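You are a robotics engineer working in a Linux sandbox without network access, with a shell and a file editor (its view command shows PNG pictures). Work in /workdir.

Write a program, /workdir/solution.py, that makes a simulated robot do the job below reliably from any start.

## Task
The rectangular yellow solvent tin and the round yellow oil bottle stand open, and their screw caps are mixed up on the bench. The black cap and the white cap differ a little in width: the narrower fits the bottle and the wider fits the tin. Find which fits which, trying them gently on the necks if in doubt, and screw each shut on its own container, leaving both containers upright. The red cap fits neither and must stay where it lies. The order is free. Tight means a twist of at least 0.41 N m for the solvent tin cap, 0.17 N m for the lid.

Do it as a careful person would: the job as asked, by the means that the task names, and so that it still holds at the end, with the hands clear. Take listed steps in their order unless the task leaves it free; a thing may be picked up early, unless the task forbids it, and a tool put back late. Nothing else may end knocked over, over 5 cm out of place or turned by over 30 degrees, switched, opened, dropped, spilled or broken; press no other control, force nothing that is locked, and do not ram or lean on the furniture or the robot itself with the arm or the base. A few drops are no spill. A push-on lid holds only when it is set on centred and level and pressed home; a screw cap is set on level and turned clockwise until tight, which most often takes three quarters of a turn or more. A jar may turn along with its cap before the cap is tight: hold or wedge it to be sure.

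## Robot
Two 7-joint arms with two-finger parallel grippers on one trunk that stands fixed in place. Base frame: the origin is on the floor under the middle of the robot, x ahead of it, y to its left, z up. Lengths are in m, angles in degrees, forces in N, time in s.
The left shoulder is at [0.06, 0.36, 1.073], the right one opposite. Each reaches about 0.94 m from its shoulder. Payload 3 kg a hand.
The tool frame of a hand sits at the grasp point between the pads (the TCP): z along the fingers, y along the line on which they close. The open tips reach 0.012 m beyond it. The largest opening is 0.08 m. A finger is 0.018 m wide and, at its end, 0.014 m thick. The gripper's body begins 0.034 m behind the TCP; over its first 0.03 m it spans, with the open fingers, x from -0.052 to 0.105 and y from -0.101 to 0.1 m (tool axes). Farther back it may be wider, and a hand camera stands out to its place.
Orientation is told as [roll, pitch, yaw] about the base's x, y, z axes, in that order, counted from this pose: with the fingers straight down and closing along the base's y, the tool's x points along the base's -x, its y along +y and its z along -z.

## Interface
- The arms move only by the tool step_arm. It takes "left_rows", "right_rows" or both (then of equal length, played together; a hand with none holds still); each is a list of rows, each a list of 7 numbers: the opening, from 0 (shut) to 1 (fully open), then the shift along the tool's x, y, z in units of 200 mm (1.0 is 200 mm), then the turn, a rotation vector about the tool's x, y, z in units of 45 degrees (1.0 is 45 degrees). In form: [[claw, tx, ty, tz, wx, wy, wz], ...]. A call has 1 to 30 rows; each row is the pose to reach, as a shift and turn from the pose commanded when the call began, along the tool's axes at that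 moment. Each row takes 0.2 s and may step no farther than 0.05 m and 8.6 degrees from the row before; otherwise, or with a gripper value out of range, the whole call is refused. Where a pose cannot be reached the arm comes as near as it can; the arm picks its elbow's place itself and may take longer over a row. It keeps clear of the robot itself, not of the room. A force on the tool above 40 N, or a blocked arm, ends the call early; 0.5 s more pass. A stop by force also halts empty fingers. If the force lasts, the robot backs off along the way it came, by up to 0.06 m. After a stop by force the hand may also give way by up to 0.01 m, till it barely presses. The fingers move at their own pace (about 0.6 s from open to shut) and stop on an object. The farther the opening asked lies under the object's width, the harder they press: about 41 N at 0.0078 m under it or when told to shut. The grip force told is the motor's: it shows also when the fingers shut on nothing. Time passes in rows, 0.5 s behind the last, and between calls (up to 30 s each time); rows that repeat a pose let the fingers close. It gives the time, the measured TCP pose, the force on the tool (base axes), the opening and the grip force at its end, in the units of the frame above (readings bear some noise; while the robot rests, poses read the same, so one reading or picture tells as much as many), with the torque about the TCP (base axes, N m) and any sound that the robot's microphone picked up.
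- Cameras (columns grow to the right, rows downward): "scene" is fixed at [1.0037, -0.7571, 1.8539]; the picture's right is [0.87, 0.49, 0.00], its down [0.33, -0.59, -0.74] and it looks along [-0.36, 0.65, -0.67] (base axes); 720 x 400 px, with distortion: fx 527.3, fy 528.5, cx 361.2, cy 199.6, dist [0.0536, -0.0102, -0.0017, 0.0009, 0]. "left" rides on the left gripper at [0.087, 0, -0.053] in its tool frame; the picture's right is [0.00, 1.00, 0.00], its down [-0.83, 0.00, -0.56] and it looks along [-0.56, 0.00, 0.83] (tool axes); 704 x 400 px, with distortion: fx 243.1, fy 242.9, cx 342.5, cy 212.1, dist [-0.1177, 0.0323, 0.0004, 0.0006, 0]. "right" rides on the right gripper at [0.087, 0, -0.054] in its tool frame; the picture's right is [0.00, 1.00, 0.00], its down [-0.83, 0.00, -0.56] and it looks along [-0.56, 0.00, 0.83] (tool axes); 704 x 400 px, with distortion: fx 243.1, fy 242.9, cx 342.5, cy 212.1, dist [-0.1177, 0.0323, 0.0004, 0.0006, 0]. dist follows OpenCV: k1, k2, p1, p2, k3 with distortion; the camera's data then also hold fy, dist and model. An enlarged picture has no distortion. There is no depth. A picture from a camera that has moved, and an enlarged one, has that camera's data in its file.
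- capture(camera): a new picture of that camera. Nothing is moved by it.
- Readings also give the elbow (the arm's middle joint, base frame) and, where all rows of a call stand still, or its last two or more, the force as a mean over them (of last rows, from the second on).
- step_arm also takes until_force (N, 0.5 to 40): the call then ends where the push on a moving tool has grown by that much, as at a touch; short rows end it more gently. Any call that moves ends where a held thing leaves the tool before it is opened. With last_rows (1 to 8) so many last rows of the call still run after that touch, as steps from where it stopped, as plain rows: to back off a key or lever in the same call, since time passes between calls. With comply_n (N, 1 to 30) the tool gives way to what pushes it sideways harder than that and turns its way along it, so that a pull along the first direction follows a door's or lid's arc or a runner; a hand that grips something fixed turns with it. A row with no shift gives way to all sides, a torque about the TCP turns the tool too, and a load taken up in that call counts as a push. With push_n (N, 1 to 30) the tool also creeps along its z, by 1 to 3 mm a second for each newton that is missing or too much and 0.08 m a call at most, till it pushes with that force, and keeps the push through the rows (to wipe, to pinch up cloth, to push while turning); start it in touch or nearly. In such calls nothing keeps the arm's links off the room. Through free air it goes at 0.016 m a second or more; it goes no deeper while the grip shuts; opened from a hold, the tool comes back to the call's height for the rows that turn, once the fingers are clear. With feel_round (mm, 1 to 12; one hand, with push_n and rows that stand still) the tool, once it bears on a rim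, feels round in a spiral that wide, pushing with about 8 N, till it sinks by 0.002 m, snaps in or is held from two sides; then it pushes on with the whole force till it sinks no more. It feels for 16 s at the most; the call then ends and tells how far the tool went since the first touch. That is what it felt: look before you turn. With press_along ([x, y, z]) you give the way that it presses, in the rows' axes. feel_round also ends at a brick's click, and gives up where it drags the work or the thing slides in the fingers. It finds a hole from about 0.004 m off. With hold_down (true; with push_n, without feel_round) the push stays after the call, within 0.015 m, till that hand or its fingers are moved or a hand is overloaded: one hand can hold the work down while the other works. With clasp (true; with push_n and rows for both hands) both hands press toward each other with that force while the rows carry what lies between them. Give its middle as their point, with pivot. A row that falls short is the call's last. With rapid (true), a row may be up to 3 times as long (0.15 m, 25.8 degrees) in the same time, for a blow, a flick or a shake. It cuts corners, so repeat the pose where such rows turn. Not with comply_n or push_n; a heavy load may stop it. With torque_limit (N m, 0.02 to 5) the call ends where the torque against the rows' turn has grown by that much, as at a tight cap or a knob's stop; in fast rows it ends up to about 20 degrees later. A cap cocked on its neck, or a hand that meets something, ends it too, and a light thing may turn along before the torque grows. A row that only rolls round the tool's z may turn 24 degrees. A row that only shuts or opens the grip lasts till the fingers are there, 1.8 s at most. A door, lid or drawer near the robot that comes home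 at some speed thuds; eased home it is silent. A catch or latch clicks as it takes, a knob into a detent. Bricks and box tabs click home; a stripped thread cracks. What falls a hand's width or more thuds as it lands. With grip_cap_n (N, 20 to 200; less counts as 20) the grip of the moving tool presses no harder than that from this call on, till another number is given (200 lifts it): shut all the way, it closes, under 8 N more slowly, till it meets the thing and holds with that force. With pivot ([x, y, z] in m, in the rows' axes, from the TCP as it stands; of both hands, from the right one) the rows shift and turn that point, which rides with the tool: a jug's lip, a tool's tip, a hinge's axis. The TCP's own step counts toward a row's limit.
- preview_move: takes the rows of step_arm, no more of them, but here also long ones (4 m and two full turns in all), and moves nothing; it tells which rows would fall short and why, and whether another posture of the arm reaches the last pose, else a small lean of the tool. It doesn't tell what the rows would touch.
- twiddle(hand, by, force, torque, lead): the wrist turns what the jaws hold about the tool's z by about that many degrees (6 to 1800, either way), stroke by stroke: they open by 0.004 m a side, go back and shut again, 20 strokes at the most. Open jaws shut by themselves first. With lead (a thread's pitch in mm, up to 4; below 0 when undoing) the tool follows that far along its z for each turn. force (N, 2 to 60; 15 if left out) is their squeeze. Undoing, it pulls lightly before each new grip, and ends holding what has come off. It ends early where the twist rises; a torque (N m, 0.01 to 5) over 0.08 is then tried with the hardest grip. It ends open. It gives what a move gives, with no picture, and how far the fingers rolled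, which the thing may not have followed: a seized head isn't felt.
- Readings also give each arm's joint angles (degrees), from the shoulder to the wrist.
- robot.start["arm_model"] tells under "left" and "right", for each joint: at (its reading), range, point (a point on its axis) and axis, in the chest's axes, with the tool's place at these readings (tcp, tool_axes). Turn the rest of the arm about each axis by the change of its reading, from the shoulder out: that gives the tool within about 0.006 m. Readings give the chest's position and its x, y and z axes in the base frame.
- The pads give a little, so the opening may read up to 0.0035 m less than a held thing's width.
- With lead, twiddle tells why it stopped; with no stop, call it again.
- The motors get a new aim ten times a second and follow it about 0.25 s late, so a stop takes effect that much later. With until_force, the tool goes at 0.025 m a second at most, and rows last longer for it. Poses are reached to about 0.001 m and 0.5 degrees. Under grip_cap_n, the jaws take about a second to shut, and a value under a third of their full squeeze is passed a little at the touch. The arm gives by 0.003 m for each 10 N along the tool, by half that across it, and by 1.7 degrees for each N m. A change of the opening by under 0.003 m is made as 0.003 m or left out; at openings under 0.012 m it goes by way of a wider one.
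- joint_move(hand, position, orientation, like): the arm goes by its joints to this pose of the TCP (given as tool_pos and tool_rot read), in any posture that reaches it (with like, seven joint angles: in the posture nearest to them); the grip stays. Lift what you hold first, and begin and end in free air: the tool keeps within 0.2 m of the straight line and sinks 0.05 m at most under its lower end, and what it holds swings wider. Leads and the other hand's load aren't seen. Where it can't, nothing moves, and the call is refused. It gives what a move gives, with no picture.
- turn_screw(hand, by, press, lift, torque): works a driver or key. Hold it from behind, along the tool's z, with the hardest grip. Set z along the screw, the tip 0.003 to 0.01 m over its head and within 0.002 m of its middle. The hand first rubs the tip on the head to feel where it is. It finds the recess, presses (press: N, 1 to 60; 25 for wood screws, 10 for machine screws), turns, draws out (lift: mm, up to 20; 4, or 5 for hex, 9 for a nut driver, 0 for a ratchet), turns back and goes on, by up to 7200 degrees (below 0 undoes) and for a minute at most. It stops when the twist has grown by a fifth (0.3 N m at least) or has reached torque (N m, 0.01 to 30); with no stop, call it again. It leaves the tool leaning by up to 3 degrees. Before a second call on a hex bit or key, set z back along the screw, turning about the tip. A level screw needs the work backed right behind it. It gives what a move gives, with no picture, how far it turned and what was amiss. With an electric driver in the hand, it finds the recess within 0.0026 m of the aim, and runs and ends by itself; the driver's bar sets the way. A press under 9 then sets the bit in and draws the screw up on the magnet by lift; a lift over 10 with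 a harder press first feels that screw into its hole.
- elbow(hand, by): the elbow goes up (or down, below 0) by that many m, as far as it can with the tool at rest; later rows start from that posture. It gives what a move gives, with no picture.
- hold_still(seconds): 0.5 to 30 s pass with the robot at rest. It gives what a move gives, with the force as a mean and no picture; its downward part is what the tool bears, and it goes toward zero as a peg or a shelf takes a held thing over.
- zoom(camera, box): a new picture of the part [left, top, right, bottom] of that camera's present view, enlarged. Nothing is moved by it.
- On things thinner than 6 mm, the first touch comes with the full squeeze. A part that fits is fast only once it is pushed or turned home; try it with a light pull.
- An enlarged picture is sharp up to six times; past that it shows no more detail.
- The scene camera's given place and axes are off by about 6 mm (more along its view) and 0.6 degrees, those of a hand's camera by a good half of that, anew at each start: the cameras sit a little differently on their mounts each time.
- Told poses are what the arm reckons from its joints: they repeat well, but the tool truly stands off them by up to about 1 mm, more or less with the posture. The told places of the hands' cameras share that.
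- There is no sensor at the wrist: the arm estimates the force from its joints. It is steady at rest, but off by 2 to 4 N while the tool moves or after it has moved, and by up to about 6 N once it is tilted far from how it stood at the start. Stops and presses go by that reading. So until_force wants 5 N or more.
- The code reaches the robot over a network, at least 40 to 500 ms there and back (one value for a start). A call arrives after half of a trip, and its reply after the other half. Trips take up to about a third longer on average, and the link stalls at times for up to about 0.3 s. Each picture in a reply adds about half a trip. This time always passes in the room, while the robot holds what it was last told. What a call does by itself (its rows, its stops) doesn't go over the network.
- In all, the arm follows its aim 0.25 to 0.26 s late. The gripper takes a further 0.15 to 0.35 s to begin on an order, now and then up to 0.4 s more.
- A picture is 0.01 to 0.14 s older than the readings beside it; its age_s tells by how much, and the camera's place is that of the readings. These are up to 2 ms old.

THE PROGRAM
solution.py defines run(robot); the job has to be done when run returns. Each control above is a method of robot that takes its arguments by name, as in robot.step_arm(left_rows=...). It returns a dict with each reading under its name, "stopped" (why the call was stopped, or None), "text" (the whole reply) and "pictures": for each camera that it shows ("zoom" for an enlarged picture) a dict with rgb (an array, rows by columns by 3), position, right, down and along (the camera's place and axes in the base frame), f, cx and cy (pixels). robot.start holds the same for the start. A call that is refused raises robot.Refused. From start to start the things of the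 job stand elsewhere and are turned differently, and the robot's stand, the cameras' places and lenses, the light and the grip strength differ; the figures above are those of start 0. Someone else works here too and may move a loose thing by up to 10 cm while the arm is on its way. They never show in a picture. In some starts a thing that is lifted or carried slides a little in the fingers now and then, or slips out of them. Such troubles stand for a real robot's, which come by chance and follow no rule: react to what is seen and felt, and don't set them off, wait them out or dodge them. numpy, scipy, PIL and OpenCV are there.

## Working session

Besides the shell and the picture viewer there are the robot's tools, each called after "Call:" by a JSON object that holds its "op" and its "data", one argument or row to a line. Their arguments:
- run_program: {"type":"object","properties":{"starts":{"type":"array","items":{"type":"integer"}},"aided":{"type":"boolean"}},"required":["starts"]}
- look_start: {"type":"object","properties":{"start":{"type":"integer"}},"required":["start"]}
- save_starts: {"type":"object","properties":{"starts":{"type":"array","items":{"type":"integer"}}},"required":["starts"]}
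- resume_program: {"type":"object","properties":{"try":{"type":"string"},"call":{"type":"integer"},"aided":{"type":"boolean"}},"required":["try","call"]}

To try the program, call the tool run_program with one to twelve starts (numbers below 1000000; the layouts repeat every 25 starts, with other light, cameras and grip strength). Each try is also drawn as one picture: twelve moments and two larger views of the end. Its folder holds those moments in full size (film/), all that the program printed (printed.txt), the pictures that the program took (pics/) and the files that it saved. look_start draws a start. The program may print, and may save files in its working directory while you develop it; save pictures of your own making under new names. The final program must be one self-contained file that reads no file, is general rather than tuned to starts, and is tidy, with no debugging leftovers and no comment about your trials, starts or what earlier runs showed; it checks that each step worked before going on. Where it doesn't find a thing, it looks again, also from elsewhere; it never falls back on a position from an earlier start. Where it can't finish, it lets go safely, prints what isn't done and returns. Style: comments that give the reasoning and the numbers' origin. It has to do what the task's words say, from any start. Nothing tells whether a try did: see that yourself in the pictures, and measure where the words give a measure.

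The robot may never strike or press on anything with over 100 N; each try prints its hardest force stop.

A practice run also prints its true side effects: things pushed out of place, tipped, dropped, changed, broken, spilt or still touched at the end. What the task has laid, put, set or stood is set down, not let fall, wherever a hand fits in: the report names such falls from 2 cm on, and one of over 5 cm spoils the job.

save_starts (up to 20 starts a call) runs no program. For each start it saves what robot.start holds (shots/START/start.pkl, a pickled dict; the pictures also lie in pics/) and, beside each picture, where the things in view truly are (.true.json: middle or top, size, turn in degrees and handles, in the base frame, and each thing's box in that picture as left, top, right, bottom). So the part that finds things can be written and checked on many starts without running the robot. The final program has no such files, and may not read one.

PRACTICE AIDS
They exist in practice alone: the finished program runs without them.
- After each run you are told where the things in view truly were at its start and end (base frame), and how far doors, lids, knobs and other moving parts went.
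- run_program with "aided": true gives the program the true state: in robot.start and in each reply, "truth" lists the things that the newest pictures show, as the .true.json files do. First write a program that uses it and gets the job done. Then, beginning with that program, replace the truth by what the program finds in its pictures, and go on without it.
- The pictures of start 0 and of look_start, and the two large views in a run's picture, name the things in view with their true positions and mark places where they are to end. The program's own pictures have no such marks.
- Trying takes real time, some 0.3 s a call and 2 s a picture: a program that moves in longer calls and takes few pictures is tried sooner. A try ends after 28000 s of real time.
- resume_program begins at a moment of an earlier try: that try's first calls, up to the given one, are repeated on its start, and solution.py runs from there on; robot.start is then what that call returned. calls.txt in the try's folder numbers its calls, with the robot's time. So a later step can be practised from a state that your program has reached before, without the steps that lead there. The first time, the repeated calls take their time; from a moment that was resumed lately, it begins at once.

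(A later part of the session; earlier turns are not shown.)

Call:
{"op": "resume_program", "data": {
  "try": "033_start5",
  "call": 73,
  "aided": true
}}

```text
start 5: the program ran to its end; ended at 202 s after 11 calls; force stops 0; side effects: none; picture: runs/035_start5/film.png
truly, at the start (base frame, m): yellow solvent tin middle [0.811, 0.15, 0.951], turned 64.0 degrees; lemon oil bottle middle [0.867, 0.023, 0.934], turned 53.0 degrees; solvent tin cap middle [0.75, -0.134, 0.867], turned -90.0 degrees
truly, at the end (base frame, m): yellow solvent tin middle [0.811, 0.15, 0.951], turned 64.0 degrees; lemon oil bottle middle [0.83, -0.049, 0.934], turned 53.0 degrees; small glass jar middle [0.76, -0.45, 0.895], turned -90.0 degrees; solvent tin cap middle [0.71, -0.257, 0.867], turned -90.0 degrees
truly, parts that move: top tool chest drawer slides from 0 (shut) to 375 (open) mm: 0 at the start, 0 to 0 on the way, 0 at the end; second tool chest drawer slides from 0 (shut) to 375 (open) mm: 0 at the start, 0 to 0 on the way, 0 at the end; third tool chest drawer slides from 0 (shut) to 375 (open) mm: 0 at the start, 0 to 0 on the way, 0 at the end; fourth tool chest drawer slides from 0 (shut) to 375 (open) mm: 0 at the start, 0 to 0 on the way, 0 at the end
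 [0.48, 0.45, 1.2, 0.1, 0.1] [ 49. -38. -46. 123. -26.  86.  12.] [  1.  51. 136.]
 [0.64, 0.42, 1.27, 0.1, 0.1] [ 55.  13. -70.  82.  12.  93. -14.] [ 18.  33. 138.]
 [0.64, 0.12, 1.27, 0.1, 0.2] [ 63.  25. -58.  67.  21.  99.  11.] [ 20.  24. 134.]
 [0.48, 0.45, 1.2, 0.1, -0.0] [ 59. -44. -50. 121. -33.  91.  18.] [  2.  55. 134.]
 [0.55, 0.37, 1.18, -6.41, 2.9] [ 72. -34. -59. 117. -30.  81.  16.] [  8.  52. 136.]
 [0.63, 0.29, 1.17, -12.4, 5.6] [ 96. -21. -80. 107. -22.  72.  10.] [ 15.  45. 137.]
 [0.7, 0.21, 1.16, -19.07, 8.8] [ 134.  -28. -108.   92.  -29.   72.   11.] [ 24.  43. 134.]
 [0.78, 0.14, 1.14, -24.98, 12.4] [ 159.  -44. -118.   69.  -40.   75.   10.] [ 32.  38. 127.]
 [0.48, 0.45, 1.2, 0.1, 0.2] [ 57. -44. -50. 122. -32.  89.  17.] [  1.  54. 134.]
reset [0.48, 0.45, 1.2, -0.1, 0.3] [-12. -24.   0. 124.  -0.  79. -12.] [  1.  35. 140.]
 [0.78, 0.14, 1.14, -24.98, 11.8] [ 7. 31. 15. 70. -6. 69. -5.] [ 29.  31. 130.]
 [0.48, 0.45, 1.2, -0.3, 0.1] [-11. -24.  -1. 124.  -0.  80. -12.] [  1.  35. 140.]
```

```bash
cd /workdir && ls && wc -l src/* && cat mk.sh && cat src/a_head.py
```

```text
__pycache__
dev
mk.sh
mont.py
pics
runs
shots
solution.py
src
start0
tab.py
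v
   74 src/a_head.py
  311 src/b_vision.py
  520 src/c_plan.py
  183 src/d_hands.py
  435 src/e_job.py
 1523 total
#!/bin/sh
cd /workdir
cat src/a_head.py src/b_vision.py src/c_plan.py src/d_hands.py src/e_job.py "$@" > solution.py && python3 -c "import ast;ast.parse(open('solution.py').read())"
"""Screw the right cap on the solvent tin and on the oil bottle.

A container turns along with its cap long before the cap is tight, so one hand
holds it from the side while the other, pointing down, sets the cap on and
turns it. Both hands reach only the middle of the bench in these postures, so
a planner first works out which container has to be shifted where. Everything
is located with the hand cameras, and looked at again just before it is touched.

Lengths are in m, angles in degrees, forces in N, torques in N m.
"""
import time
from collections import namedtuple
from contextlib import suppress
from functools import lru_cache, partial
from itertools import chain, combinations, combinations_with_replacement, islice, product

import cv2
import numpy as np
from scipy import ndimage
from scipy.optimize import least_squares
from scipy.spatial.transform import Rotation

# ------------------------------------------------------------------ the things
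# Measured sizes. Heights are above the floor.
BENCH = 0.86
TIN_HALF = (0.0555, 0.0305)
TIN_PLATE = 1.029               # the grey top of the tin
TIN_NECK_OFFSET = 0.0275        # from the tin's middle, along its long side
BOTTLE_RADIUS = 0.031
JAR_RADIUS, JAR_TOP = 0.030, 0.93
RED_RADIUS, RED_TOP = 0.0175, 0.882
CAP_TOP = 0.875                                 # of either loose cap on the bench, to 1 mm
CAP_RADIUS = {'tin': 0.0165, 'bottle': 0.015}   # by the container that the cap fits
CAP_HEIGHT = {'tin': 0.014, 'bottle': 0.016}
RIM = {'tin': 1.043, 'bottle': 1.008}           # height of the neck's rim
MOUTH = {'tin': 0.01157, 'bottle': 0.01067}     # radius of the opening
CONTAINERS = ('tin', 'bottle')

# A thing's place. The tin's yaw points from its middle to its neck. A cap that has fallen may
# lie on its side (tilt 90), with its closed end towards its yaw, or upside down (tilt 180).
Thing = namedtuple('Thing', 'name x y yaw tilt', defaults=(0.0, 0))


class Trouble(Exception):
    """A step did not work out; the hands withdraw and the job is planned anew."""


def heading(angle):
    """Level unit vector(s) at this angle from the base's x."""
    a = np.radians(angle)
    return np.stack([np.cos(a), np.sin(a), 0 * a], -1)


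def wrap(angle, period=360.0):
    return (angle + period / 2) % period - period / 2


def unit(vectors):
    return vectors / np.linalg.norm(vectors, axis=-1, keepdims=True)


def axis_of(thing, z=0.0):
    """The point at height z on the axis of a cap or of a container's neck."""
    offset = TIN_NECK_OFFSET if thing.name == 'tin' else 0.0
    return np.array([thing.x, thing.y, z]) + offset * heading(thing.yaw)


def box_distance(dx, dy, yaw, half):
    """Signed distance of points (dx, dy) from a turned rectangle at the origin."""
    c, s = np.cos(np.radians(yaw)), np.sin(np.radians(yaw))
    a, b = np.abs(dx * c + dy * s) - half[0], np.abs(dy * c - dx * s) - half[1]
    return np.hypot(np.maximum(a, 0), np.maximum(b, 0)) + np.minimum(np.maximum(a, b), 0)
```

```bash
cd /workdir && cat src/b_vision.py
```

```text
# ---------------------------------------------------------------------- seeing
CELL = 0.0025
GRID_X, GRID_Y = np.meshgrid(np.arange(0.42, 1.0, CELL), np.arange(-0.65, 0.65, CELL), indexing='ij')
STRIP = (GRID_X > 0.66) & (GRID_X < 0.78) & (np.abs(GRID_Y) < 0.45)     # mostly bare wood


def ramp(value, zero, one):
    return np.clip((value - zero) / (one - zero), 0, 1)


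def kernel_offsets(reach):
    n = int(np.ceil(reach / CELL))
    return np.mgrid[-n:n + 1, -n:n + 1] * CELL


def mean_over(image, kernel):
    kernel = kernel.astype(np.float32)
    return cv2.filter2D(image, -1, kernel / kernel.sum(), borderType=cv2.BORDER_CONSTANT)


def ring_mean(image, inner, outer):
    """For every cell of a plan, the mean over a ring (inner 0: a disc) around it."""
    r = np.hypot(*kernel_offsets(outer))
    return mean_over(image, (r >= inner) & (r <= outer))


class Picture:
    """A picture with the geometry of its camera."""

    def __init__(self, data):
        self.rgb = data['rgb'].astype(np.float32)
        self.origin = np.array(data['position'])
        self.axes = np.array([data['right'], data['down'], data['along']])
        self.focal = np.array([data['f'], data.get('fy', data['f'])])
        self.centre = np.array([data['cx'], data['cy']])
        self.dist = data.get('dist', np.zeros(5))

    def pixels(self, points):
        q = (np.asarray(points) - self.origin) @ self.axes.T
        depth = np.maximum(q[..., 2], 1e-3)
        x, y = q[..., 0] / depth, q[..., 1] / depth
        k1, k2, p1, p2 = self.dist[:4]
        r2 = x * x + y * y
        gain = 1 + k1 * r2 + k2 * r2 * r2
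        return np.stack([x * gain + 2 * p1 * x * y + p2 * (r2 + 2 * x * x),
                         y * gain + 2 * p2 * x * y + p1 * (r2 + 2 * y * y)], -1) * self.focal + self.centre

    def sample(self, image, points):
        """Values of an image of this picture at a 2-D array of points; 0 outside."""
        where = np.clip(self.pixels(points), -9, 9999).astype(np.float32)
        return cv2.remap(image, where, None, cv2.INTER_LINEAR)


class View(Picture):
    """A whole hand picture, sorted by colour and laid out as plans of the bench.

    Colours are log ratios against the bench's wood, which cancels the light and
    the camera's cast. Against wood, blue/green is about +0.4 for anything grey,
    +0.2 for the floor and below -0.7 for the yellow containers; red/green is
    about -0.2 for grey and +1 for the red cap.
    """

    def __init__(self, data, wood=None):
        super().__init__(data)
        log = np.log(cv2.GaussianBlur(self.rgb, (0, 0), 0.6) + 4)
        tone = np.dstack([log[..., 0] - log[..., 1], log[..., 2] - log[..., 1], log[..., 1]])
        seen = np.ones(tone.shape[:2], np.float32)
        rows, columns = np.indices(seen.shape) - self.centre[::-1, None, None]
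        seen[(rows > 62) & (np.abs(columns) > 52)] = 0      # the hand's own fingers, opened
        self.layers = {'seen': seen}
        self.plans = {}
        strip = self.sample(tone, self.cells(BENCH))[STRIP & (self.plan('seen', BENCH) > 0.99)]
        self.wood = np.median(strip[:, :2], 0) if wood is None else wood
        red, blue = tone[..., 0] - self.wood[0], tone[..., 1] - self.wood[1]
        woody = ramp(np.abs(red), 0.14, 0.08) * ramp(blue, 0.14, 0.08) * ramp(blue, -0.35, -0.2)
        light = tone[..., 2] - np.median(tone[..., 2][woody > 0.5])
        grey = ramp(blue, 0.16, 0.28) * ramp(red, -0.04, -0.11)
        self.layers.update(
            light=light,
            wood=woody * ramp(light, -0.8, -0.6),
            yellow=ramp(blue, -0.3, -0.5) * ramp(red, 0.25, 0.12),
            metal=grey * ramp(light, -1.0, -0.7),
            white=grey * ramp(light, -0.4, -0.15),
            black=ramp(blue, 0.0, 0.15) * ramp(red, 0.15, 0.05) * ramp(light, -0.3, -0.55),
            red=ramp(red, 0.3, 0.6) * ramp(blue, -0.2, 0.0))

    @staticmethod
    def cells(z):
        return np.dstack([GRID_X, GRID_Y, np.full_like(GRID_X, z)])

    def plan(self, layer, z):
        """A layer seen from straight above, true to scale for whatever is at height z."""
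        if (layer, z) not in self.plans:
            image = (self.layers[layer] * self.layers['seen']).astype(np.float32)
            self.plans[layer, z] = self.sample(image, self.cells(z))
        return self.plans[layer, z]


def agreed(scores):
    """The two best views count in each cell, since one thing may hide another in the rest."""
    return np.sort(scores, 0)[-2:].mean(0)


def peak(scores):
    """(x, y, score) of the best cell in several views' score plans."""
    score = agreed(scores)
    i, j = np.unravel_index(np.argmax(score), score.shape)
    near = (np.hypot(GRID_X - GRID_X[i, j], GRID_Y - GRID_Y[i, j]) < 0.012) & (score >= score[i, j] - 0.04)
    return float(GRID_X[near].mean()), float(GRID_Y[near].mean()), float(score[i, j])


def find_cap(views, colour, once_bare=False):
    """A disc of the cap's colour and size, with none of that colour but wood round it.

    Where the bench was once bare, a poorer match will do: the cap may lie on its side.
    """
    r, z = (RED_RADIUS, RED_TOP) if colour == 'red' else (0.0158, CAP_TOP)
    scores = []
    for view in views:
        own = view.plan(colour, z)
        disc = ring_mean(own, 0, r - 0.001) - 1.5 * ring_mean(own, r + 0.005, r + 0.012)
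        on_wood = ramp(ring_mean(view.plan('wood', z), r + 0.005, r + 0.015), -0.5, 0.4)
        scores.append(disc * on_wood * (1 + 0.3 * np.float32(once_bare)))
    x, y, score = peak(scores)
    return Thing(colour, x, y), score


def find_tin(views):
    """A grey rectangle of the tin's size at the tin's height, with the tin's body under it."""
    dx, dy = kernel_offsets(0.08)
    tops = [view.plan('metal', TIN_PLATE) for view in views]
    feet = [ramp(ring_mean(view.plan('yellow', BENCH) + view.plan('metal', BENCH), 0, 0.025), 0.0, 0.5)
            for view in views]

    def match(yaw):
        edge = box_distance(dx, dy, yaw, TIN_HALF)
        kernel = np.where(np.abs(edge) < 0.012, -np.sign(edge), 0).astype(np.float32)
        kernel[kernel > 0] /= (kernel > 0).sum()
        kernel[kernel < 0] /= (kernel < 0).sum()
        x, y, score = peak([cv2.filter2D(top, -1, kernel, borderType=cv2.BORDER_CONSTANT) * foot
                            for top, foot in zip(tops, feet)])
        return score, x, y, yaw

    rough = max(map(match, range(0, 180, 12)))[3]
    score, x, y, yaw = max(map(match, range(rough - 6, rough + 7)))

    def yellow_inside(tin):
        spot = axis_of(tin)
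        mouth = np.hypot(GRID_X - spot[0], GRID_Y - spot[1]) < 0.015
        return sum((view.plan('seen', RIM['tin']) - view.plan('metal', RIM['tin']))[mouth].mean() for view in views)

    return max((Thing('tin', x, y, float(wrap(yaw + turn))) for turn in (0, 180)), key=yellow_inside), score


def find_bottle(views, tin, cap=None):
    """Yellow at the bottle's shoulder and foot, and no wider, under a yellow neck or a cap of this colour."""
    scores = []
    for view in views:
        yellow = view.layers['yellow'] * view.layers['seen']
        if tin:     # its yellow is left out
            corners = [[tin.x, tin.y, z] + a * (TIN_HALF[0] + 0.004) * heading(tin.yaw)
                       + b * (TIN_HALF[1] + 0.004) * heading(tin.yaw + 90)
                       for a, b, z in product((-1, 1), (-1, 1), (BENCH, TIN_PLATE))]
            outline = np.clip(view.pixels(corners), -9999, 9999).astype(np.int32)
            cv2.fillConvexPoly(yellow, cv2.convexHull(outline), 0.0)
        foot, shoulder, neck = (view.sample(yellow, view.cells(z)) for z in (BENCH + 0.005, 0.965, 1.002))
        body = ring_mean(shoulder, 0, 0.029)
        top = 0.2 * ring_mean(neck, 0, 0.011)
        if cap:     # it hides up to half of the shoulder
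            top = 0.4 * ramp(body, 0.15, 0.4) * ring_mean(view.plan(cap, 1.004), 0, 0.014)
        scores.append(0.6 * body - 0.3 * ring_mean(shoulder, 0.034, 0.044) + 0.2 * ring_mean(foot, 0, 0.029) + top)
    x, y, score = peak(scores)
    return Thing('bottle', x, y), score


def find_glass(views):
    """Cells where a clear glass jar may stand. Only its rim shows, as a thin dark ring."""
    scores = []
    for view in views:
        lines = cv2.morphologyEx(view.layers['light'], cv2.MORPH_BLACKHAT, np.ones((5, 5), np.uint8))
        view.layers['lines'] = ramp(lines, 0.06, 0.25)
        plan = view.plan('lines', JAR_TOP)
        ring = ring_mean(plan, JAR_RADIUS - 0.003, JAR_RADIUS + 0.001) \
            - 0.6 * (ring_mean(plan, 0.015, JAR_RADIUS - 0.006) + ring_mean(plan, JAR_RADIUS + 0.004, 0.042))
        on_wood = ramp(ring_mean(view.plan('wood', JAR_TOP), 0, 0.045), 0.3, 0.6)
        scores.append(ndimage.maximum_filter(ring, 3) * on_wood)
    return ring_mean(np.float32(agreed(scores) > 0.22), 0, JAR_RADIUS + 0.002) > 1e-4


def map_bench(views, things):
    """The cells that are bare wood once these things are taken away, and the x of the bench's front edge."""
    wood = np.max([view.plan('wood', BENCH) for view in views], 0) > 0.5
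    bare = ~ndimage.binary_opening(~wood, np.ones((6, 6)))      # specks under 15 mm do not count
    share = wood[:, np.abs(GRID_Y[0]) < 0.45].mean(1)
    edge = float(GRID_X[np.argmax(ndimage.minimum_filter1d(share, 8, origin=-4) > 0.7), 0])
    bare &= ~find_glass(views)
    for thing in things:
        dx, dy = GRID_X - thing.x, GRID_Y - thing.y
        radius = BOTTLE_RADIUS if thing.name == 'bottle' else RED_RADIUS
        bare |= (box_distance(dx, dy, thing.yaw, TIN_HALF) if thing.name == 'tin' else np.hypot(dx, dy) - radius) < 0.012
    return bare, edge


def edges_along(picture, image, points, normals, reach):
    """Sub-pixel offset of the steepest rise of the image along each normal, and that rise."""
    steps = np.linspace(-reach, reach, 41)
    profile = picture.sample(image, points[:, None] + steps[:, None] * normals[:, None])
    slope = np.gradient(profile, axis=1)
    best = np.clip(np.argmax(slope, 1), 1, len(steps) - 2)
    before, top, after = (slope[np.arange(len(best)), best + k] for k in (-1, 0, 1))
    shift = np.clip(0.5 * (after - before) / np.maximum(2 * top - before - after, 1e-6), -1, 1)
    return steps[best] + shift * (steps[1] - steps[0]), top


def fit_circle(picture, guess, radius, dark_inside, reach=0.014):
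    """Centre and radius of a level circle at the guess's height, or None if there is none."""
    image = cv2.GaussianBlur(np.log(picture.rgb.mean(2) + 10), (0, 0), 1.2) * (1 if dark_inside else -1)
    normals = heading(np.arange(0, 360, 5.0))

    # Every shift and a few sizes are tried for the ring with the most edge under it.
    step = 0.0004
    span = np.arange(-reach, reach, step)
    centres = guess + np.stack(np.meshgrid(span, span, [0.0]), -1).reshape(-1, 1, 3)
    best = (-1.0,)
    for r in radius * np.arange(0.88, 1.13, 0.03):
        outside, inside = (picture.sample(image, centres + (r + d) * normals) for d in (step, -step))
        score = np.tanh((outside - inside) / 0.25).mean(1)
        best = max(best, (score.max(), int(score.argmax()), r))
    score, centre, r = best[0], centres[best[1], 0], best[2]

    for window in (0.001, 0.001, 0.0005):
        offset, rise = edges_along(picture, image, centre + r * normals, normals, window)
        weight = ramp(rise, 0.2 * np.median(rise), 0.8 * np.median(rise) + 1e-6)    # faint edges mislead
        fit = least_squares(lambda p: weight * (normals[:, :2] @ p[:2] + p[2] - offset), np.zeros(3),
                            loss='cauchy', f_scale=0.0001)
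        centre, r = centre + [*fit.x[:2], 0], r + fit.x[2]
    agreeing = np.mean((np.abs(fit.fun) < 0.00025) & (weight > 0.3))
    return (centre, r) if score > 0.45 and agreeing > 0.55 else None


def held_cap_depth(picture, tcp, axes, radius, height):
    """How far beyond the TCP a held cap's underside lies, by its outline; it may have slid in the fingers."""
    image = cv2.GaussianBlur(np.log(picture.rgb + 10), (0, 0), 1.2)
    near = heading(np.arange(-45, 46, 5.0))
    outline = np.r_[(radius - 0.0005) * near, (0.0012 - radius) * near - [0, 0, height]]
    depths = np.arange(0.008, 0.026, 0.0002)
    outlines = tcp + (outline + np.outer(depths, [0, 0, 1])[:, None]) @ axes.T
    above, below = (picture.sample(image, outlines + d * axes[:, 2]) for d in (-0.0003, 0.0003))
    return depths[np.tanh(np.abs(above - below).mean(2) / 0.2).mean(1).argmax()]


def cap_rims(cap, radius, height, angles):
    """Points at these angles on the rim of a cap's closed end and of its open end, and its axis."""
    if cap.tilt == 90:
        middle, axis, up = axis_of(cap, BENCH + radius), heading(cap.yaw), np.array([0, 0, 1.0])
    else:
        middle, axis, up = axis_of(cap, BENCH + height / 2), np.array([0, 0, 1.0]), heading(0.0)
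    ring = radius * heading(angles)[:, :2] @ [up, np.cross(axis, up)]
    return middle + np.multiply.outer([height / 2, -height / 2], axis)[:, None] + ring, axis


def fit_attitude(pictures, wood, cap, radius, height):
    """How a cap lies, from enlarged pictures taken from several sides; None if it is not there.

    Its outline tells flat from on its side. Only what faces up is sure to look
    grey: the upright faces mirror the wood.
    """
    cell, n = 0.0005, 100
    level = axis_of(cap, CAP_TOP)
    ground = level + cell * np.dstack([*np.mgrid[-n:n + 1, -n:n + 1], np.zeros((2 * n + 1,) * 2)])
    logs = [np.log(cv2.GaussianBlur(picture.rgb, (0, 0), 1.2) + 4) for picture in pictures]
    plans = [picture.sample(ramp(log[..., 2] - log[..., 1] - wood[1], 0.12, 0.3).astype(np.float32), ground)
             for picture, log in zip(pictures, logs)]

    def outline(picture, points):
        rays = points.reshape(-1, 3) - picture.origin
        cells = (picture.origin + rays * (CAP_TOP - picture.origin[2]) / rays[:, 2:] - level) / cell + n
        hull = cv2.convexHull(np.round(cells[:, 1::-1]).astype(np.int32))
        return cv2.fillConvexPoly(np.zeros(ground.shape[:2], np.uint8), hull, 1)

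    def match(guess):
        rims, _ = cap_rims(guess, radius, height, np.arange(0, 360, 10.0))
        top = cap_rims(guess, radius, height, np.arange(-60, 61, 10.0))[0] if guess.tilt else rims[0]
        scores = []
        for picture, plan in zip(pictures, plans):
            whole = outline(picture, rims)
            around = cv2.dilate(whole, np.ones((13, 13), np.uint8)) - whole
            scores.append(mean_over(plan, outline(picture, top)) - 2 * mean_over(plan, around))
        i, j = np.unravel_index(np.argmax(agreed(scores)), ground.shape[:2])
        found = guess._replace(x=float(ground[i, j, 0]), y=float(ground[i, j, 1]))
        return agreed(scores)[i, j], found, [score[i, j] for score in scores]

    guesses = [cap._replace(yaw=0.0, tilt=0)] + [cap._replace(yaw=yaw, tilt=90) for yaw in range(0, 180, 4)]
    score, cap, scores = max(map(match, guesses))
    if score < 0.5:
        return None

    # The end that is best seen is open if its rim, 3 mm thick, is lighter than what lies within.
    rims, axis = cap_rims(cap, radius, height, np.arange(0, 360, 10.0))
    facing = [axis @ unit(picture.origin - level) * (own > score - 0.2) for picture, own in zip(pictures, scores)]
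    best = int(np.argmax(np.abs(facing)))
    rim = rims[int(facing[best] < 0)]
    shifts = cell * np.stack(np.meshgrid(range(-3, 4), range(-3, 4), [0]), -1).reshape(-1, 1, 3)
    outer, inner = (pictures[best].sample(logs[best].mean(2), rim + shifts - inset * (rim - rim.mean(0)) / radius)
                    for inset in (0.0015, 0.0042))
    is_open = np.percentile(outer - inner, 35, axis=1).max() > 0.13     # over 0.2 if open, under 0.08 if closed
    if not cap.tilt:
        return cap._replace(tilt=180 * int(is_open))
    return cap._replace(yaw=float(wrap(cap.yaw + 180 * (is_open == (facing[best] > 0)))))
```

```bash
cd /workdir && cat src/c_plan.py
```

```text
# ------------------------------------------------------------------- the robot
SIDE = {'left': 1, 'right': -1}
OTHER = {'left': 'right', 'right': 'left'}
UPPER_ARM, FOREARM = 0.3266, 0.3928     # shoulder to elbow to wrist, from the arm's model
WRIST_BACK, WRIST_OUT = 0.207, 0.088    # the wrist lies behind the TCP and towards the elbow
STRETCH = 0.71                          # just short of their sum, the straight arm

# A hand's pose. With pitch 0 the fingers point down; with more they lean towards
# the heading `yaw`. The camera rides on the side opposite to that heading.
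Pose = namedtuple('Pose', 'x y z yaw pitch', defaults=(0.0,))

OPEN, AJAR = 0.08, 0.054                # finger openings: for a container's body, for a cap or neck
CLEAR = 1.075                           # nothing on the bench's front strip is this high
PINCH_Z = {'tin': 1.046, 'bottle': 1.007, 'white': 0.875, 'black': 0.875}   # fingertips 2 to 3 mm off what is below
TIN_BODY_Z = 1.021                      # the hand then just clears the tin's cap
# The holding hand comes in almost level, camera down. At this pitch and these heights
# its camera clears the bench and its back clears the fingers that turn the cap.
HOLD_PITCH = 70.0
HOLD_Z = {'tin': 0.975, 'bottle': 0.953}
HOLD_BACK = {'tin': 0.036, 'bottle': 0.004}     # grip this far short of the container's middle
SWING = 30.0                            # the turning fingers have this much room either way
SEAT_Z = {'tin': 1.0526, 'bottle': 1.0144}      # TCP when a cap has sunk to the start of the thread
SIGHT = 0.055                           # from this high over a neck a held cap does not hide it


def shoulder(hand):
    return np.array([0.06, 0.36 * SIDE[hand], 1.073])


def tool_axes(yaw, pitch):
    """Rotation matrices (columns: the tool's x, y, z) for a yaw and pitch."""
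    lean = np.radians(pitch)[..., None]
    y = heading(np.asarray(yaw) + 90.0)
    z = np.sin(lean) * heading(yaw) - np.cos(lean) * np.array([0, 0, 1.0])
    return np.stack([np.cross(y, z), y, z], -1)


@lru_cache(None)
def hand_points(opening):
    """Points on the outline of a hand, in its tool frame."""
    half = opening / 2
    fingers = [(x, s * (half + out), z) for x in (-0.009, 0.009) for s in (-1, 1)
               for out, z in ((0.0, 0.012), (0.014, 0.012), (0.026, -0.022))]
    body = [(s * x, y, z) for s in (-1, 1) for y in np.linspace(-0.104, 0.104, 9)
            for x, z in ((0.018, -0.034), (0.026, -0.06), (0.03, -0.1))]
    back = list(product([-0.052], (-0.016, 0.016), (-0.048, -0.084)))
    camera = list(product((0.075, 0.111), (-0.018, 0.018), (-0.047, -0.083)))
    return np.array(fingers + body + back + camera)


@lru_cache(4096)
def clear_height(pitch):
    return round(CLEAR + 0.01 - float((hand_points(OPEN) @ tool_axes(0.0, pitch)[2]).min()), 3)


def hover(pose):
    """The pose straight above, with the whole hand clear of everything on the bench."""
    return pose._replace(z=clear_height(pose.pitch))


def backed(pose, by):
    """The pose shifted towards the side of its camera."""
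    x, y, _ = np.array(pose[:3]) - by * heading(pose.yaw)
    return pose._replace(x=x, y=y)


def lookout(pose):
    """From here the camera sees what lies at the pose; a leaning hand is partly righted about its wrist."""
    above = hover(pose._replace(pitch=0.6 * pose.pitch))
    swing = WRIST_BACK * (np.sin(np.radians(pose.pitch)) - np.sin(np.radians(above.pitch)))
    return backed(above, swing)._replace(z=above.z + 0.04)


def standoff(turn):
    """From here the turning hand watches the neck while the holding hand comes down."""
    return backed(turn._replace(z=1.15, yaw=np.copysign(90, turn.yaw)), 0.15)


def between(way, step, turn):
    """The poses along straight lines through the given ones, this finely spaced."""
    way = np.array(way, float)
    poses = [way[:1]]
    for a, b in zip(way, way[1:]):
        n = max(1, int(np.ceil(max(np.linalg.norm(b[:3] - a[:3]) / step, np.linalg.norm(b[3:] - a[3:]) / turn))))
        poses.append(np.linspace(a, b, n + 1)[1:])
    return np.concatenate(poses)


def dot(a, b):
    return (a * b).sum(-1, keepdims=True)


def arm_balls(hand, poses, opening):
    """Balls (x, y, z, r) that fill the hand and forearm in these poses, and the reach to spare.

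    The arm keeps its elbow up, in the upright plane through shoulder and wrist.
    """
    tcp, axes = poses[:, :3], tool_axes(poses[:, 3], poses[:, 4])
    z = axes[:, :, 2]
    forearm = unit(tcp - shoulder(hand))
    for _ in range(3):
        wrist = tcp - WRIST_BACK * z - WRIST_OUT * unit(forearm - dot(forearm, z) * z)
        span = np.linalg.norm(wrist - shoulder(hand), axis=1, keepdims=True)
        ahead = (wrist - shoulder(hand)) / span
        up = unit([0, 0, 1] - ahead[:, 2:] * ahead)
        # The forearm's axis passes 0.0825 above the elbow joint, which dips it by 0.21 rad more.
        dip = np.arccos(np.minimum((span ** 2 + FOREARM ** 2 - UPPER_ARM ** 2) / (2 * span * FOREARM), 1)) + 0.21
        forearm = np.cos(dip) * ahead - np.sin(dip) * up
    inward = SIDE[hand] * unit(np.cross(z, forearm))     # the wrist's housing stands out to this side
    links = [(tcp - back * z, 0.048) for back in (0.14, 0.19, 0.24)]
    links += [(wrist - back * forearm + out * inward, r) for back, out, r in (
        (0, 0, 0.058), (0, 0.075, 0.058), (0.08, 0.085, 0.045), (0.16, 0.06, 0.05),
        (0.22, 0, 0.06), (0.3, 0, 0.06))]
    points = tcp[:, None] + hand_points(opening) @ axes.transpose(0, 2, 1)
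    balls = [np.c_[points.reshape(-1, 3), np.zeros(points.size // 3)]]
    balls += [np.c_[centres, np.full(len(centres), r)] for centres, r in links]

    # The last joint has -119 to 209 degrees; the wrist must not come near straight.
    roll = SIDE[hand] * (np.degrees(np.arctan2(ahead[:, 1], ahead[:, 0])) - poses[:, 3])
    if roll.min() < -95 or roll.max() > 188 or dot(forearm, z).max() > 0.92:
        return np.concatenate(balls), -1.0
    return np.concatenate(balls), STRETCH - span.max()


# -------------------------------------------------------------------- planning
# For the room that a motion needs, everything is a set of upright columns (x, y, z, r):
# z is the top of a standing thing, and the underside of a moving one.
TIGHT, ROOMY = 0.007, 0.03      # less room than the first is refused, more than the second is not sought
# Things are carried just off the bench, so that one that slips cannot fall far. Only where there is no
# way round do they go over the caps, with room to slide down the whole depth of the grip.
LOW, HIGH = 0.015, 0.042
# An upright cap or neck can wedge in the groove that runs along each pad, and then hangs on one finger
# when the hand opens. So what is to be set down free is pinched by a leaning hand, across the groove.
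LEANS = (12, -12, 20, -20, 35, -35, 45, -45)
# Pitches at which a tumbled cap is taken and let go; beyond -55 and 30 the hand would touch the bench.
# A cap on its side falls flat once it is tipped by 32 degrees, an upturned one needs 72.
TIPS = {90: ((20, -45), (-45, 20), (12, -48), (-30, 28)), 180: ((30, -55), (-55, 30))}
HALF_TURNS = (-360, -180, 0, 180, 360)
PATIENCE = 150                  # s of computing after which the best plan so far is taken

Sweep = namedtuple('Sweep', 'hand way opening')         # a hand going through some poses
Haul = namedtuple('Haul', 'name way')                   # a thing going through some (x, y, z, yaw)
Grasp = namedtuple('Grasp', 'cost hand pose opening')
Shift = namedtuple('Shift', 'cost thing goal grasp way')
Closing = namedtuple('Closing', 'cost thing hand yaw grasp')    # the hand that turns, the other's yaw


def footprint(name):
    """Discs (along, across, r) that cover a thing's outline."""
    if name == 'tin':
        return [(a, 0, 0.0305) for a in (-0.025, 0, 0.025)] + list(product((-0.0455, 0.0455), (-0.0205, 0.0205), [0.011]))
    return [(0, 0, {'bottle': BOTTLE_RADIUS, 'red': RED_RADIUS}.get(name, CAP_RADIUS['tin']))]


def placed(name, places):
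    """The footprint's columns at each (x, y, z, yaw)."""
    ahead, aside = heading(places[:, 3]), heading(places[:, 3] + 90)
    return np.concatenate([np.c_[places[:, :3] + along * ahead + across * aside, np.full(len(places), r)]
                           for along, across, r in footprint(name)])


@lru_cache(4096)
def standing(thing):
    """The columns of a thing on the bench (a container: with its cap), or of a hand at rest."""
    if isinstance(thing, Sweep):
        balls, _ = arm_balls(thing.hand, np.array(thing.way), thing.opening)
        return balls + np.outer(balls[:, 3], [0, 0, 1, 0]) + [0, 0, 0, 0.008]
    cap = BENCH + 2 * CAP_RADIUS['tin'] if thing.tilt == 90 else CAP_TOP + 0.001
    top = {'tin': TIN_PLATE + 0.002, 'bottle': 0.985, 'red': RED_TOP}.get(thing.name, cap)
    body = placed(thing.name, np.array([[thing.x, thing.y, top, thing.yaw]]))
    if thing.name in CONTAINERS:
        return np.vstack([body, [*axis_of(thing, RIM[thing.name] + 0.007), 0.017]])
    return body


@lru_cache(2048)
def moving(motion):
    """The columns that a motion passes through, and the room that the arm's reach leaves it."""
    if isinstance(motion, Haul):
        return placed(motion.name, between(motion.way, 0.015, 10)), ROOMY
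    balls, spare = arm_balls(motion.hand, between(motion.way, 0.03, 12), motion.opening)
    balls[:, 2] -= balls[:, 3]
    return balls[balls[:, 2] < 1.2], 3 * spare if balls[:, 2].min() > BENCH + 0.001 else -1.0


@lru_cache(1 << 19)
def gap(motion, obstacle):
    a, b = moving(motion)[0], standing(obstacle)
    a = a[a[:, 2] < b[:, 2].max() + ROOMY, None]
    beside = np.hypot(a[..., 0] - b[:, 0], a[..., 1] - b[:, 1]) - a[..., 3] - b[:, 3]
    return float(np.maximum(beside, a[..., 2] - b[:, 2]).min(initial=ROOMY))


def price(room):
    """What scant room costs; one shift of a thing costs about 1."""
    return np.inf if room < TIGHT else 0.6 * max((ROOMY - room) / (ROOMY - TIGHT), 0) ** 2


def distance(a, b):
    return float(np.hypot(a.x - b.x, a.y - b.y))


def astray(thing, home):
    """Is a container too far from where it belongs? The job allows 5 cm and 30 degrees."""
    return distance(thing, home) > 0.035 or abs(wrap(thing.yaw - home.yaw)) > 20


def carried(pose, thing, place):
    """The pose of a hand that holds a thing, once the thing is at this place instead."""
    turn = wrap(place.yaw - thing.yaw)
    arm = Rotation.from_euler('z', turn, degrees=True).apply([pose.x - thing.x, pose.y - thing.y, 0])
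    return pose._replace(x=place.x + arm[0], y=place.y + arm[1], yaw=pose.yaw + turn)


def stance(thing, hand, yaw):
    """Poses of the holding hand and of the turning one, whose camera stays on the side away from it."""
    hold = Pose(*([thing.x, thing.y, HOLD_Z[thing.name]] - HOLD_BACK[thing.name] * heading(yaw)), yaw, HOLD_PITCH)
    return hold, Pose(*axis_of(thing, SEAT_Z[thing.name]), yaw - 180 * SIDE[hand])


def besides(world, name):
    return [thing for thing in world.values() if thing.name != name]


def total(steps):
    return sum(step.cost for step in steps)


def is_low(step):
    return isinstance(step, Closing) or step.way[0].z - step.grasp.pose.z < HIGH - 0.001


def spread(options):
    """Options next to each other in a ranking tend to fail alike, so ever more of them are skipped."""
    return [options[i * i] for i in range(20) if i * i < len(options)]


class Planner:
    """Finds which things to shift so that a container can be closed, and how to put them back.

    A world is a dict of the things on the bench, by name.
    """

    def __init__(self, bare, edge, caps, homes, failures):
        self.edge = edge        # x of the bench's front edge
        self.caps = caps        # the cap's colour for each container
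        self.homes = homes      # where the containers belong
        self.failures = failures    # (hand, pose) of steps that went wrong
        self.free = ndimage.distance_transform_edt(bare | (GRID_X < edge + 0.01)) * CELL
        self.fixed_room = lru_cache(None)(self.fixed_room)
        self.deadline = time.process_time() + PATIENCE

    def fixed_room(self, motion):
        """Room against reach, the bench's edge and all that is not bare wood, taken as high as the jar."""
        columns, spare = moving(motion)
        cell = [(columns[:, 0] - GRID_X[0, 0]) / CELL, (columns[:, 1] - GRID_Y[0, 0]) / CELL]
        beside = ndimage.map_coordinates(self.free, cell, order=0, mode='nearest') - columns[:, 3]
        if isinstance(motion, Haul):
            spare = columns[:, 0].min() - self.edge - 0.012     # it would still stand if it slipped there
        return float(min(spare, np.maximum(beside, columns[:, 2] - JAR_TOP).min()))

    def room(self, motion, obstacles):
        room = self.fixed_room(motion)
        for obstacle in obstacles:
            if room < TIGHT:
                break
            room = min(room, gap(motion, obstacle))
        return room

    def shunned(self, hand, pose):
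        """What has gone wrong twice is not tried in the same way again."""
        return sum(hand == who and np.all(np.abs(np.subtract(pose, where)) < [0.015, 0.015, 0.015, 10, 5])
                   for who, where in self.failures) > 1

    def fits(self, world, goal):
        stand = Haul(goal.name, ((goal.x, goal.y, BENCH, goal.yaw),))
        columns, _ = moving(stand)
        return min(self.room(stand, besides(world, goal.name)),
                   (columns[:, 0] - columns[:, 3]).min() - self.edge) > 2 * TIGHT

    def grasps(self, world, thing, hands, pitches):
        """The ways to take a thing from above, cheapest first. A leaning hand reaches farther."""
        found = []
        for hand, pitch in product(hands, pitches):
            pinch = Pose(*axis_of(thing, PINCH_Z[thing.name] + 0.002 * bool(pitch) + 0.001 * bool(thing.tilt)), 0, pitch)
            if thing.tilt == 90:    # across its width, nearer to the end that is to come out on top
                x, y, _ = axis_of(thing) + 0.006 * heading(thing.yaw)
                poses = [(0.0, Pose(x, y, pinch.z, thing.yaw + turn, pitch), AJAR) for turn in HALF_TURNS]
            elif thing.name != 'tin':
                poses = [(0.0, pinch._replace(yaw=yaw), AJAR) for yaw in range(-195, 196, 15)]
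            else:
                # The neck is off centre: the tin hangs level from it only if the fingers close lengthwise.
                poses = [(0.3, pinch._replace(yaw=thing.yaw + turn), AJAR) for turn in (-270, -90, 90, 270) if pitch]
                body = Pose(thing.x, thing.y, TIN_BODY_Z + (0.006 if pitch else 0), 0, pitch)
                poses += [(0.0, body._replace(yaw=thing.yaw + turn), OPEN) for turn in HALF_TURNS
                          if abs(pitch) <= 20 or pitch == (35 if turn % 360 == 0 else -35)]
            for cost, pose, opening in poses:
                cost += price(self.room(Sweep(hand, (hover(pose), pose), opening), besides(world, thing.name)))
                if cost < np.inf and not self.shunned(hand, pose):
                    found.append(Grasp(cost + 0.007 * abs(pitch) + 0.0002 * abs(pose.yaw), hand, pose, opening))
        return sorted(found)

    def closing(self, world, name):
        """The cheapest way to close this container where it stands, or None."""
        thing, others, found = world[name], besides(world, name), []
        for hand, side in SIDE.items():
            # The holding hand has to point across the robot's middle, else its wrist is at its limits.
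            for across in [side * thing.yaw % 180] if name == 'tin' else (60, 75, 90):
                if not 52 <= across <= 100:
                    continue
                hold, turn = stance(thing, hand, side * across)
                low = turn._replace(z=turn.z - 0.003)
                turning = Sweep(hand, (turn._replace(z=RIM[name] + SIGHT + 0.01), low._replace(yaw=turn.yaw + SWING),
                                       low._replace(yaw=turn.yaw - SWING)), AJAR)
                cost = 0.005 * abs(across - 75) + price(self.room(turning, others))
                if cost < np.inf:
                    cost += price(self.room(Sweep(OTHER[hand], (hover(hold), hold), OPEN), others))
                if cost == np.inf or self.shunned(hand, turn):
                    continue
                if self.caps[name] not in world:
                    found.append(Closing(cost, thing, hand, side * across, None))
                    continue
                for grasp in self.grasps(world, world[self.caps[name]], [hand], [0]):
                    fetch = standoff(turn), lookout(grasp.pose), hover(turn), hover(grasp.pose), grasp.pose
                    if gap(Sweep(hand, fetch, AJAR), Sweep(OTHER[hand], (hold,), OPEN)) > 2 * TIGHT:
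                        found.append(Closing(cost + grasp.cost, thing, hand, side * across, grasp))
                        break
        return min(found, key=lambda closing: closing.cost, default=None)

    def hauls(self, world, thing, goal):
        """(cost, way) for carrying a thing: straight, or along a lane of the bench, turning on any one leg."""
        start, end = (thing.x, thing.y), (goal.x, goal.y)
        first, last = thing.yaw, thing.yaw + wrap(goal.yaw - thing.yaw)
        lanes = [round(self.edge + x, 3) for x in (0.03, 0.06, 0.12, 0.16, 0.19, 0.22)]
        corners = {(start, end)} | {((x, a), (x, b)) for x in lanes
                                    for a, b in combinations_with_replacement((thing.y, goal.y), 2)}
        ends = [Haul(thing.name, ((*xy, BENCH + LOW, yaw),)) for xy, yaw in ((start, first), (end, last))]
        measures = [self.fixed_room] + [partial(gap, obstacle=other) for other in besides(world, thing.name)]
        found = []
        for lift, (a, b), yaws in product((LOW, HIGH), corners, {(first, first), (first, last), (last, last)}):
            way = tuple((*xy, BENCH + lift, yaw) for xy, yaw in zip((start, a, b, end), (first, *yaws, last)))
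            room = ROOMY
            for measure in measures:
                # Where it stands tight at either end, it has only to get no nearer on the way.
                during = measure(Haul(thing.name, way))
                room = min(room, during if during < min(map(measure, ends)) - 0.002 else max(during, 2 * TIGHT))
                if room < TIGHT:
                    break
            else:
                length = np.linalg.norm(np.diff([start, a, b, end], axis=0), axis=1).sum()
                found.append((length + price(room) + (2.0 if lift == HIGH else 0), way))
        found.sort()
        return [haul for lift in (LOW, HIGH) for haul in spread([h for h in found if h[1][0][2] == BENCH + lift])[:3]]

    def shift(self, world, goal):
        """A cheap way to bring a thing to its goal, and tip it if that has another tilt; or None."""
        thing, others = world[goal.name], besides(world, goal.name)
        tips = goal.tilt != thing.tilt
        pitches = dict(TIPS[thing.tilt] if tips else ((p, p) for p in (0,) * (thing.name == 'tin') + LEANS))

        def landing(grasp):
            down = carried(grasp.pose, thing, goal)._replace(pitch=pitches[grasp.pose.pitch])
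            return price(self.room(Sweep(grasp.hand, (hover(down), down), grasp.opening), others))

        grasps = self.grasps(world, thing, SIDE, pitches)
        if tips and thing.tilt == 90:       # fingers that point at the open end lift the closed one
            grasps = [grasp for grasp in grasps if grasp.pose.pitch * heading(grasp.pose.yaw - thing.yaw)[0] < 0]
        grasps = sorted((grasp.cost + landing(grasp), grasp) for grasp in grasps)
        grasps = [(cost, grasp) for cost, grasp in grasps[:8] if cost < np.inf]
        for haul_cost, places in self.hauls(world, thing, goal) if grasps else ():
            for cost, grasp in grasps:
                way = [carried(grasp.pose._replace(z=grasp.pose.z + z - BENCH), thing, Thing(thing.name, x, y, yaw))
                       for x, y, z, yaw in between(places, 0.05, 15)]
                way = (*way, way[-1]._replace(pitch=pitches[grasp.pose.pitch]))
                if self.room(Sweep(grasp.hand, way, grasp.opening), others) >= TIGHT:
                    return Shift(1 + self.detour(thing, goal) + haul_cost + cost, thing, goal, grasp, way)
        return None

    def righting(self, world, cap):
        """Shifts that tip a tumbled cap over once, with it or a container moved first if need be; or None."""
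        def goals(world, thing):
            turns = (0, 60, -60, 120, -120) if thing.tilt == 90 else (0,)
            places = list(self.parkings(world, thing.name))
            return [goal._replace(yaw=goal.yaw + turn) for goal in places[:4] + spread(places)[2:] for turn in turns]

        def tip(world):
            now = world[cap.name]
            if not self.grasps(world, now, SIDE, dict(TIPS[cap.tilt])):
                return None
            shifts = (self.shift(world, goal._replace(tilt=cap.tilt - 90)) for goal in goals(world, now))
            return min(islice(filter(None, shifts), 4), key=lambda shift: shift.cost + self.bother(now, shift.goal),
                       default=None)

        last = tip(world)
        if last:
            return [last]
        for thing in sorted((world[name] for name in (cap.name, *CONTAINERS)), key=partial(distance, cap)):
            for goal in goals(world, thing):
                first = self.shift(world, goal)
                last = first and tip({**world, goal.name: goal})
                if last:
                    return [first, last]
        return None

    def detour(self, thing, goal):
        """The later shifts that this one makes needful (1) or needless (-1)."""
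        home = self.homes.get(thing.name)
        return int(astray(goal, home)) - int(astray(thing, home)) if home else 0

    def bother(self, thing, goal):
        brink = 0 if thing.name in CONTAINERS else 4 * max(self.edge + 0.07 - goal.x, 0)     # a cap may roll off
        return self.detour(thing, goal) + distance(thing, goal) + 0.001 * abs(wrap(goal.yaw - thing.yaw)) + brink

    def places(self, thing, width, step, yaws):
        """A lattice over the bench's front strip, handiest places first. The tin may turn to these yaws."""
        xs = (np.round(self.edge, 2) + np.arange(0.04, 0.24, step)).round(3)
        ys = np.arange(-width, width + 0.001, 1.25 * step).round(3)
        yaws = [thing.yaw + wrap(yaw - thing.yaw, 180) for yaw in yaws] if thing.name == 'tin' else [thing.yaw]
        goals = [thing._replace(x=x, y=y, yaw=round(wrap(yaw), 1)) for x, y, yaw in product(xs, ys, yaws)]
        return sorted(goals, key=lambda goal: self.bother(thing, goal))

    def parkings(self, world, name):
        thing, home = world[name], self.homes.get(name)
        goals = ([home] if home and astray(thing, home) else []) + self.places(thing, 0.5, 0.04, (thing.yaw, 90))
        return (goal for goal in goals if goal == home and self.vacant(world, goal) or self.fits(world, goal))

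    @staticmethod
    def vacant(world, goal):
        """A container's own place need only be free; it has stood there before."""
        stand = Haul(goal.name, ((goal.x, goal.y, BENCH, goal.yaw),))
        return all(gap(stand, thing) > TIGHT for thing in besides(world, goal.name))

    def outcome(self, world, station, blockers):
        """The closing at a station once the blockers are out of the way, or None."""
        final = {name: thing for name, thing in world.items() if name not in blockers}
        if station != world[station.name] and not self.fits(final, station):
            return None
        return self.closing({**final, station.name: station}, station.name)

    def arrange(self, world, station, blockers):
        """The shifts that move the blockers aside and the container to its station, then the closing."""
        if not blockers and station == world[station.name]:
            return [self.outcome(world, station, ())]
        for name in blockers + (station.name,) * (station != world[station.name]):
            rest = tuple(other for other in blockers if other != name)
            goals = self.parkings(world, name) if name in blockers else filter(partial(self.fits, world), [station])
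            helpful = ((self.outcome({**world, name: goal}, station, rest), goal) for goal in goals)
            helpful = ((closing.cost + self.bother(world[name], goal), goal) for closing, goal in helpful if closing)
            for _, goal in spread(sorted(islice(helpful, 26))):
                shift = self.shift(world, goal)
                steps = shift and self.arrange({**world, name: goal}, station, rest)
                if steps:
                    return [shift] + steps
        return None

    def openings(self, world, names, shifts):
        """Some plans that close one of these containers after this many shifts, cheapest first."""
        options = []
        for name in names:
            thing = world[name]
            movable = [other for other in world if other not in (name, 'red')]
            stations = self.places(thing, 0.25, 0.02, (60, 75, 90, 105, 120)) if shifts else []
            own = []
            for station, blockers in chain(product([thing], combinations(movable, shifts)),
                                           product(stations, combinations(movable, max(shifts - 1, 0)))):
                closing = self.outcome(world, station, blockers)
                if closing:
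                    own.append((closing.cost + self.bother(thing, station), station, blockers))
            plans = (self.arrange(world, station, blockers) for _, station, blockers in spread(sorted(own)))
            options += islice(filter(None, plans), 3)
        return sorted(options, key=total)

    def after(self, world, steps):
        """The world once these steps are done."""
        world = dict(world)
        for step in steps:
            if isinstance(step, Shift):
                world[step.goal.name] = step.goal
            else:
                world.pop(self.caps[step.thing.name], None)
        return world

    def plan(self, world, names):
        """Steps that close these containers and put both back, and how much of that they leave undone."""
        if not names:
            steps = self.put_back(world)
            return steps or [], int(steps is None)
        best, whole = ([], len(names) + 1), 0
        for shifts in range(5):
            for steps in self.openings(world, names, shifts):
                rest, undone = self.plan(self.after(world, steps), [n for n in names if n != steps[-1].thing.name])
                best = min(best, (steps + rest, undone), key=lambda plan: (plan[1], total(plan[0])))
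                whole += not undone
                if whole > len(names) and all(map(is_low, best[0])) or whole > 4 or time.process_time() > self.deadline:
                    return best
            if whole and all(map(is_low, best[0])):
                break
        return best

    def put_back(self, world, spare=1):
        """Shifts that bring the containers home, with at most `spare` stops on the way; or None."""
        away = [name for name in CONTAINERS if astray(world[name], self.homes[name])]
        if not away:
            return []
        direct = [home._replace(x=home.x + dx, y=home.y + dy) for dx, dy in ((0, 0), (-0.02, 0), (0, 0.02), (0, -0.02))
                  for home in map(self.homes.get, away)]
        direct = [(goal, spare) for goal in direct
                  if self.fits(world, goal) or goal == self.homes[goal.name] and self.vacant(world, goal)]
        stops = ((goal, spare - 1) for name in CONTAINERS if spare for goal in list(self.parkings(world, name))[::5])
        found = []
        for goal, left in chain(direct, stops):
            shift = self.shift(world, goal)
            steps = shift and self.put_back({**world, goal.name: goal}, left)
            if steps is not None:
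                found.append([shift] + steps)
                if all(map(is_low, found[-1])) or len(found) > 8:
                    break
        return min(found, key=total, default=None)
```

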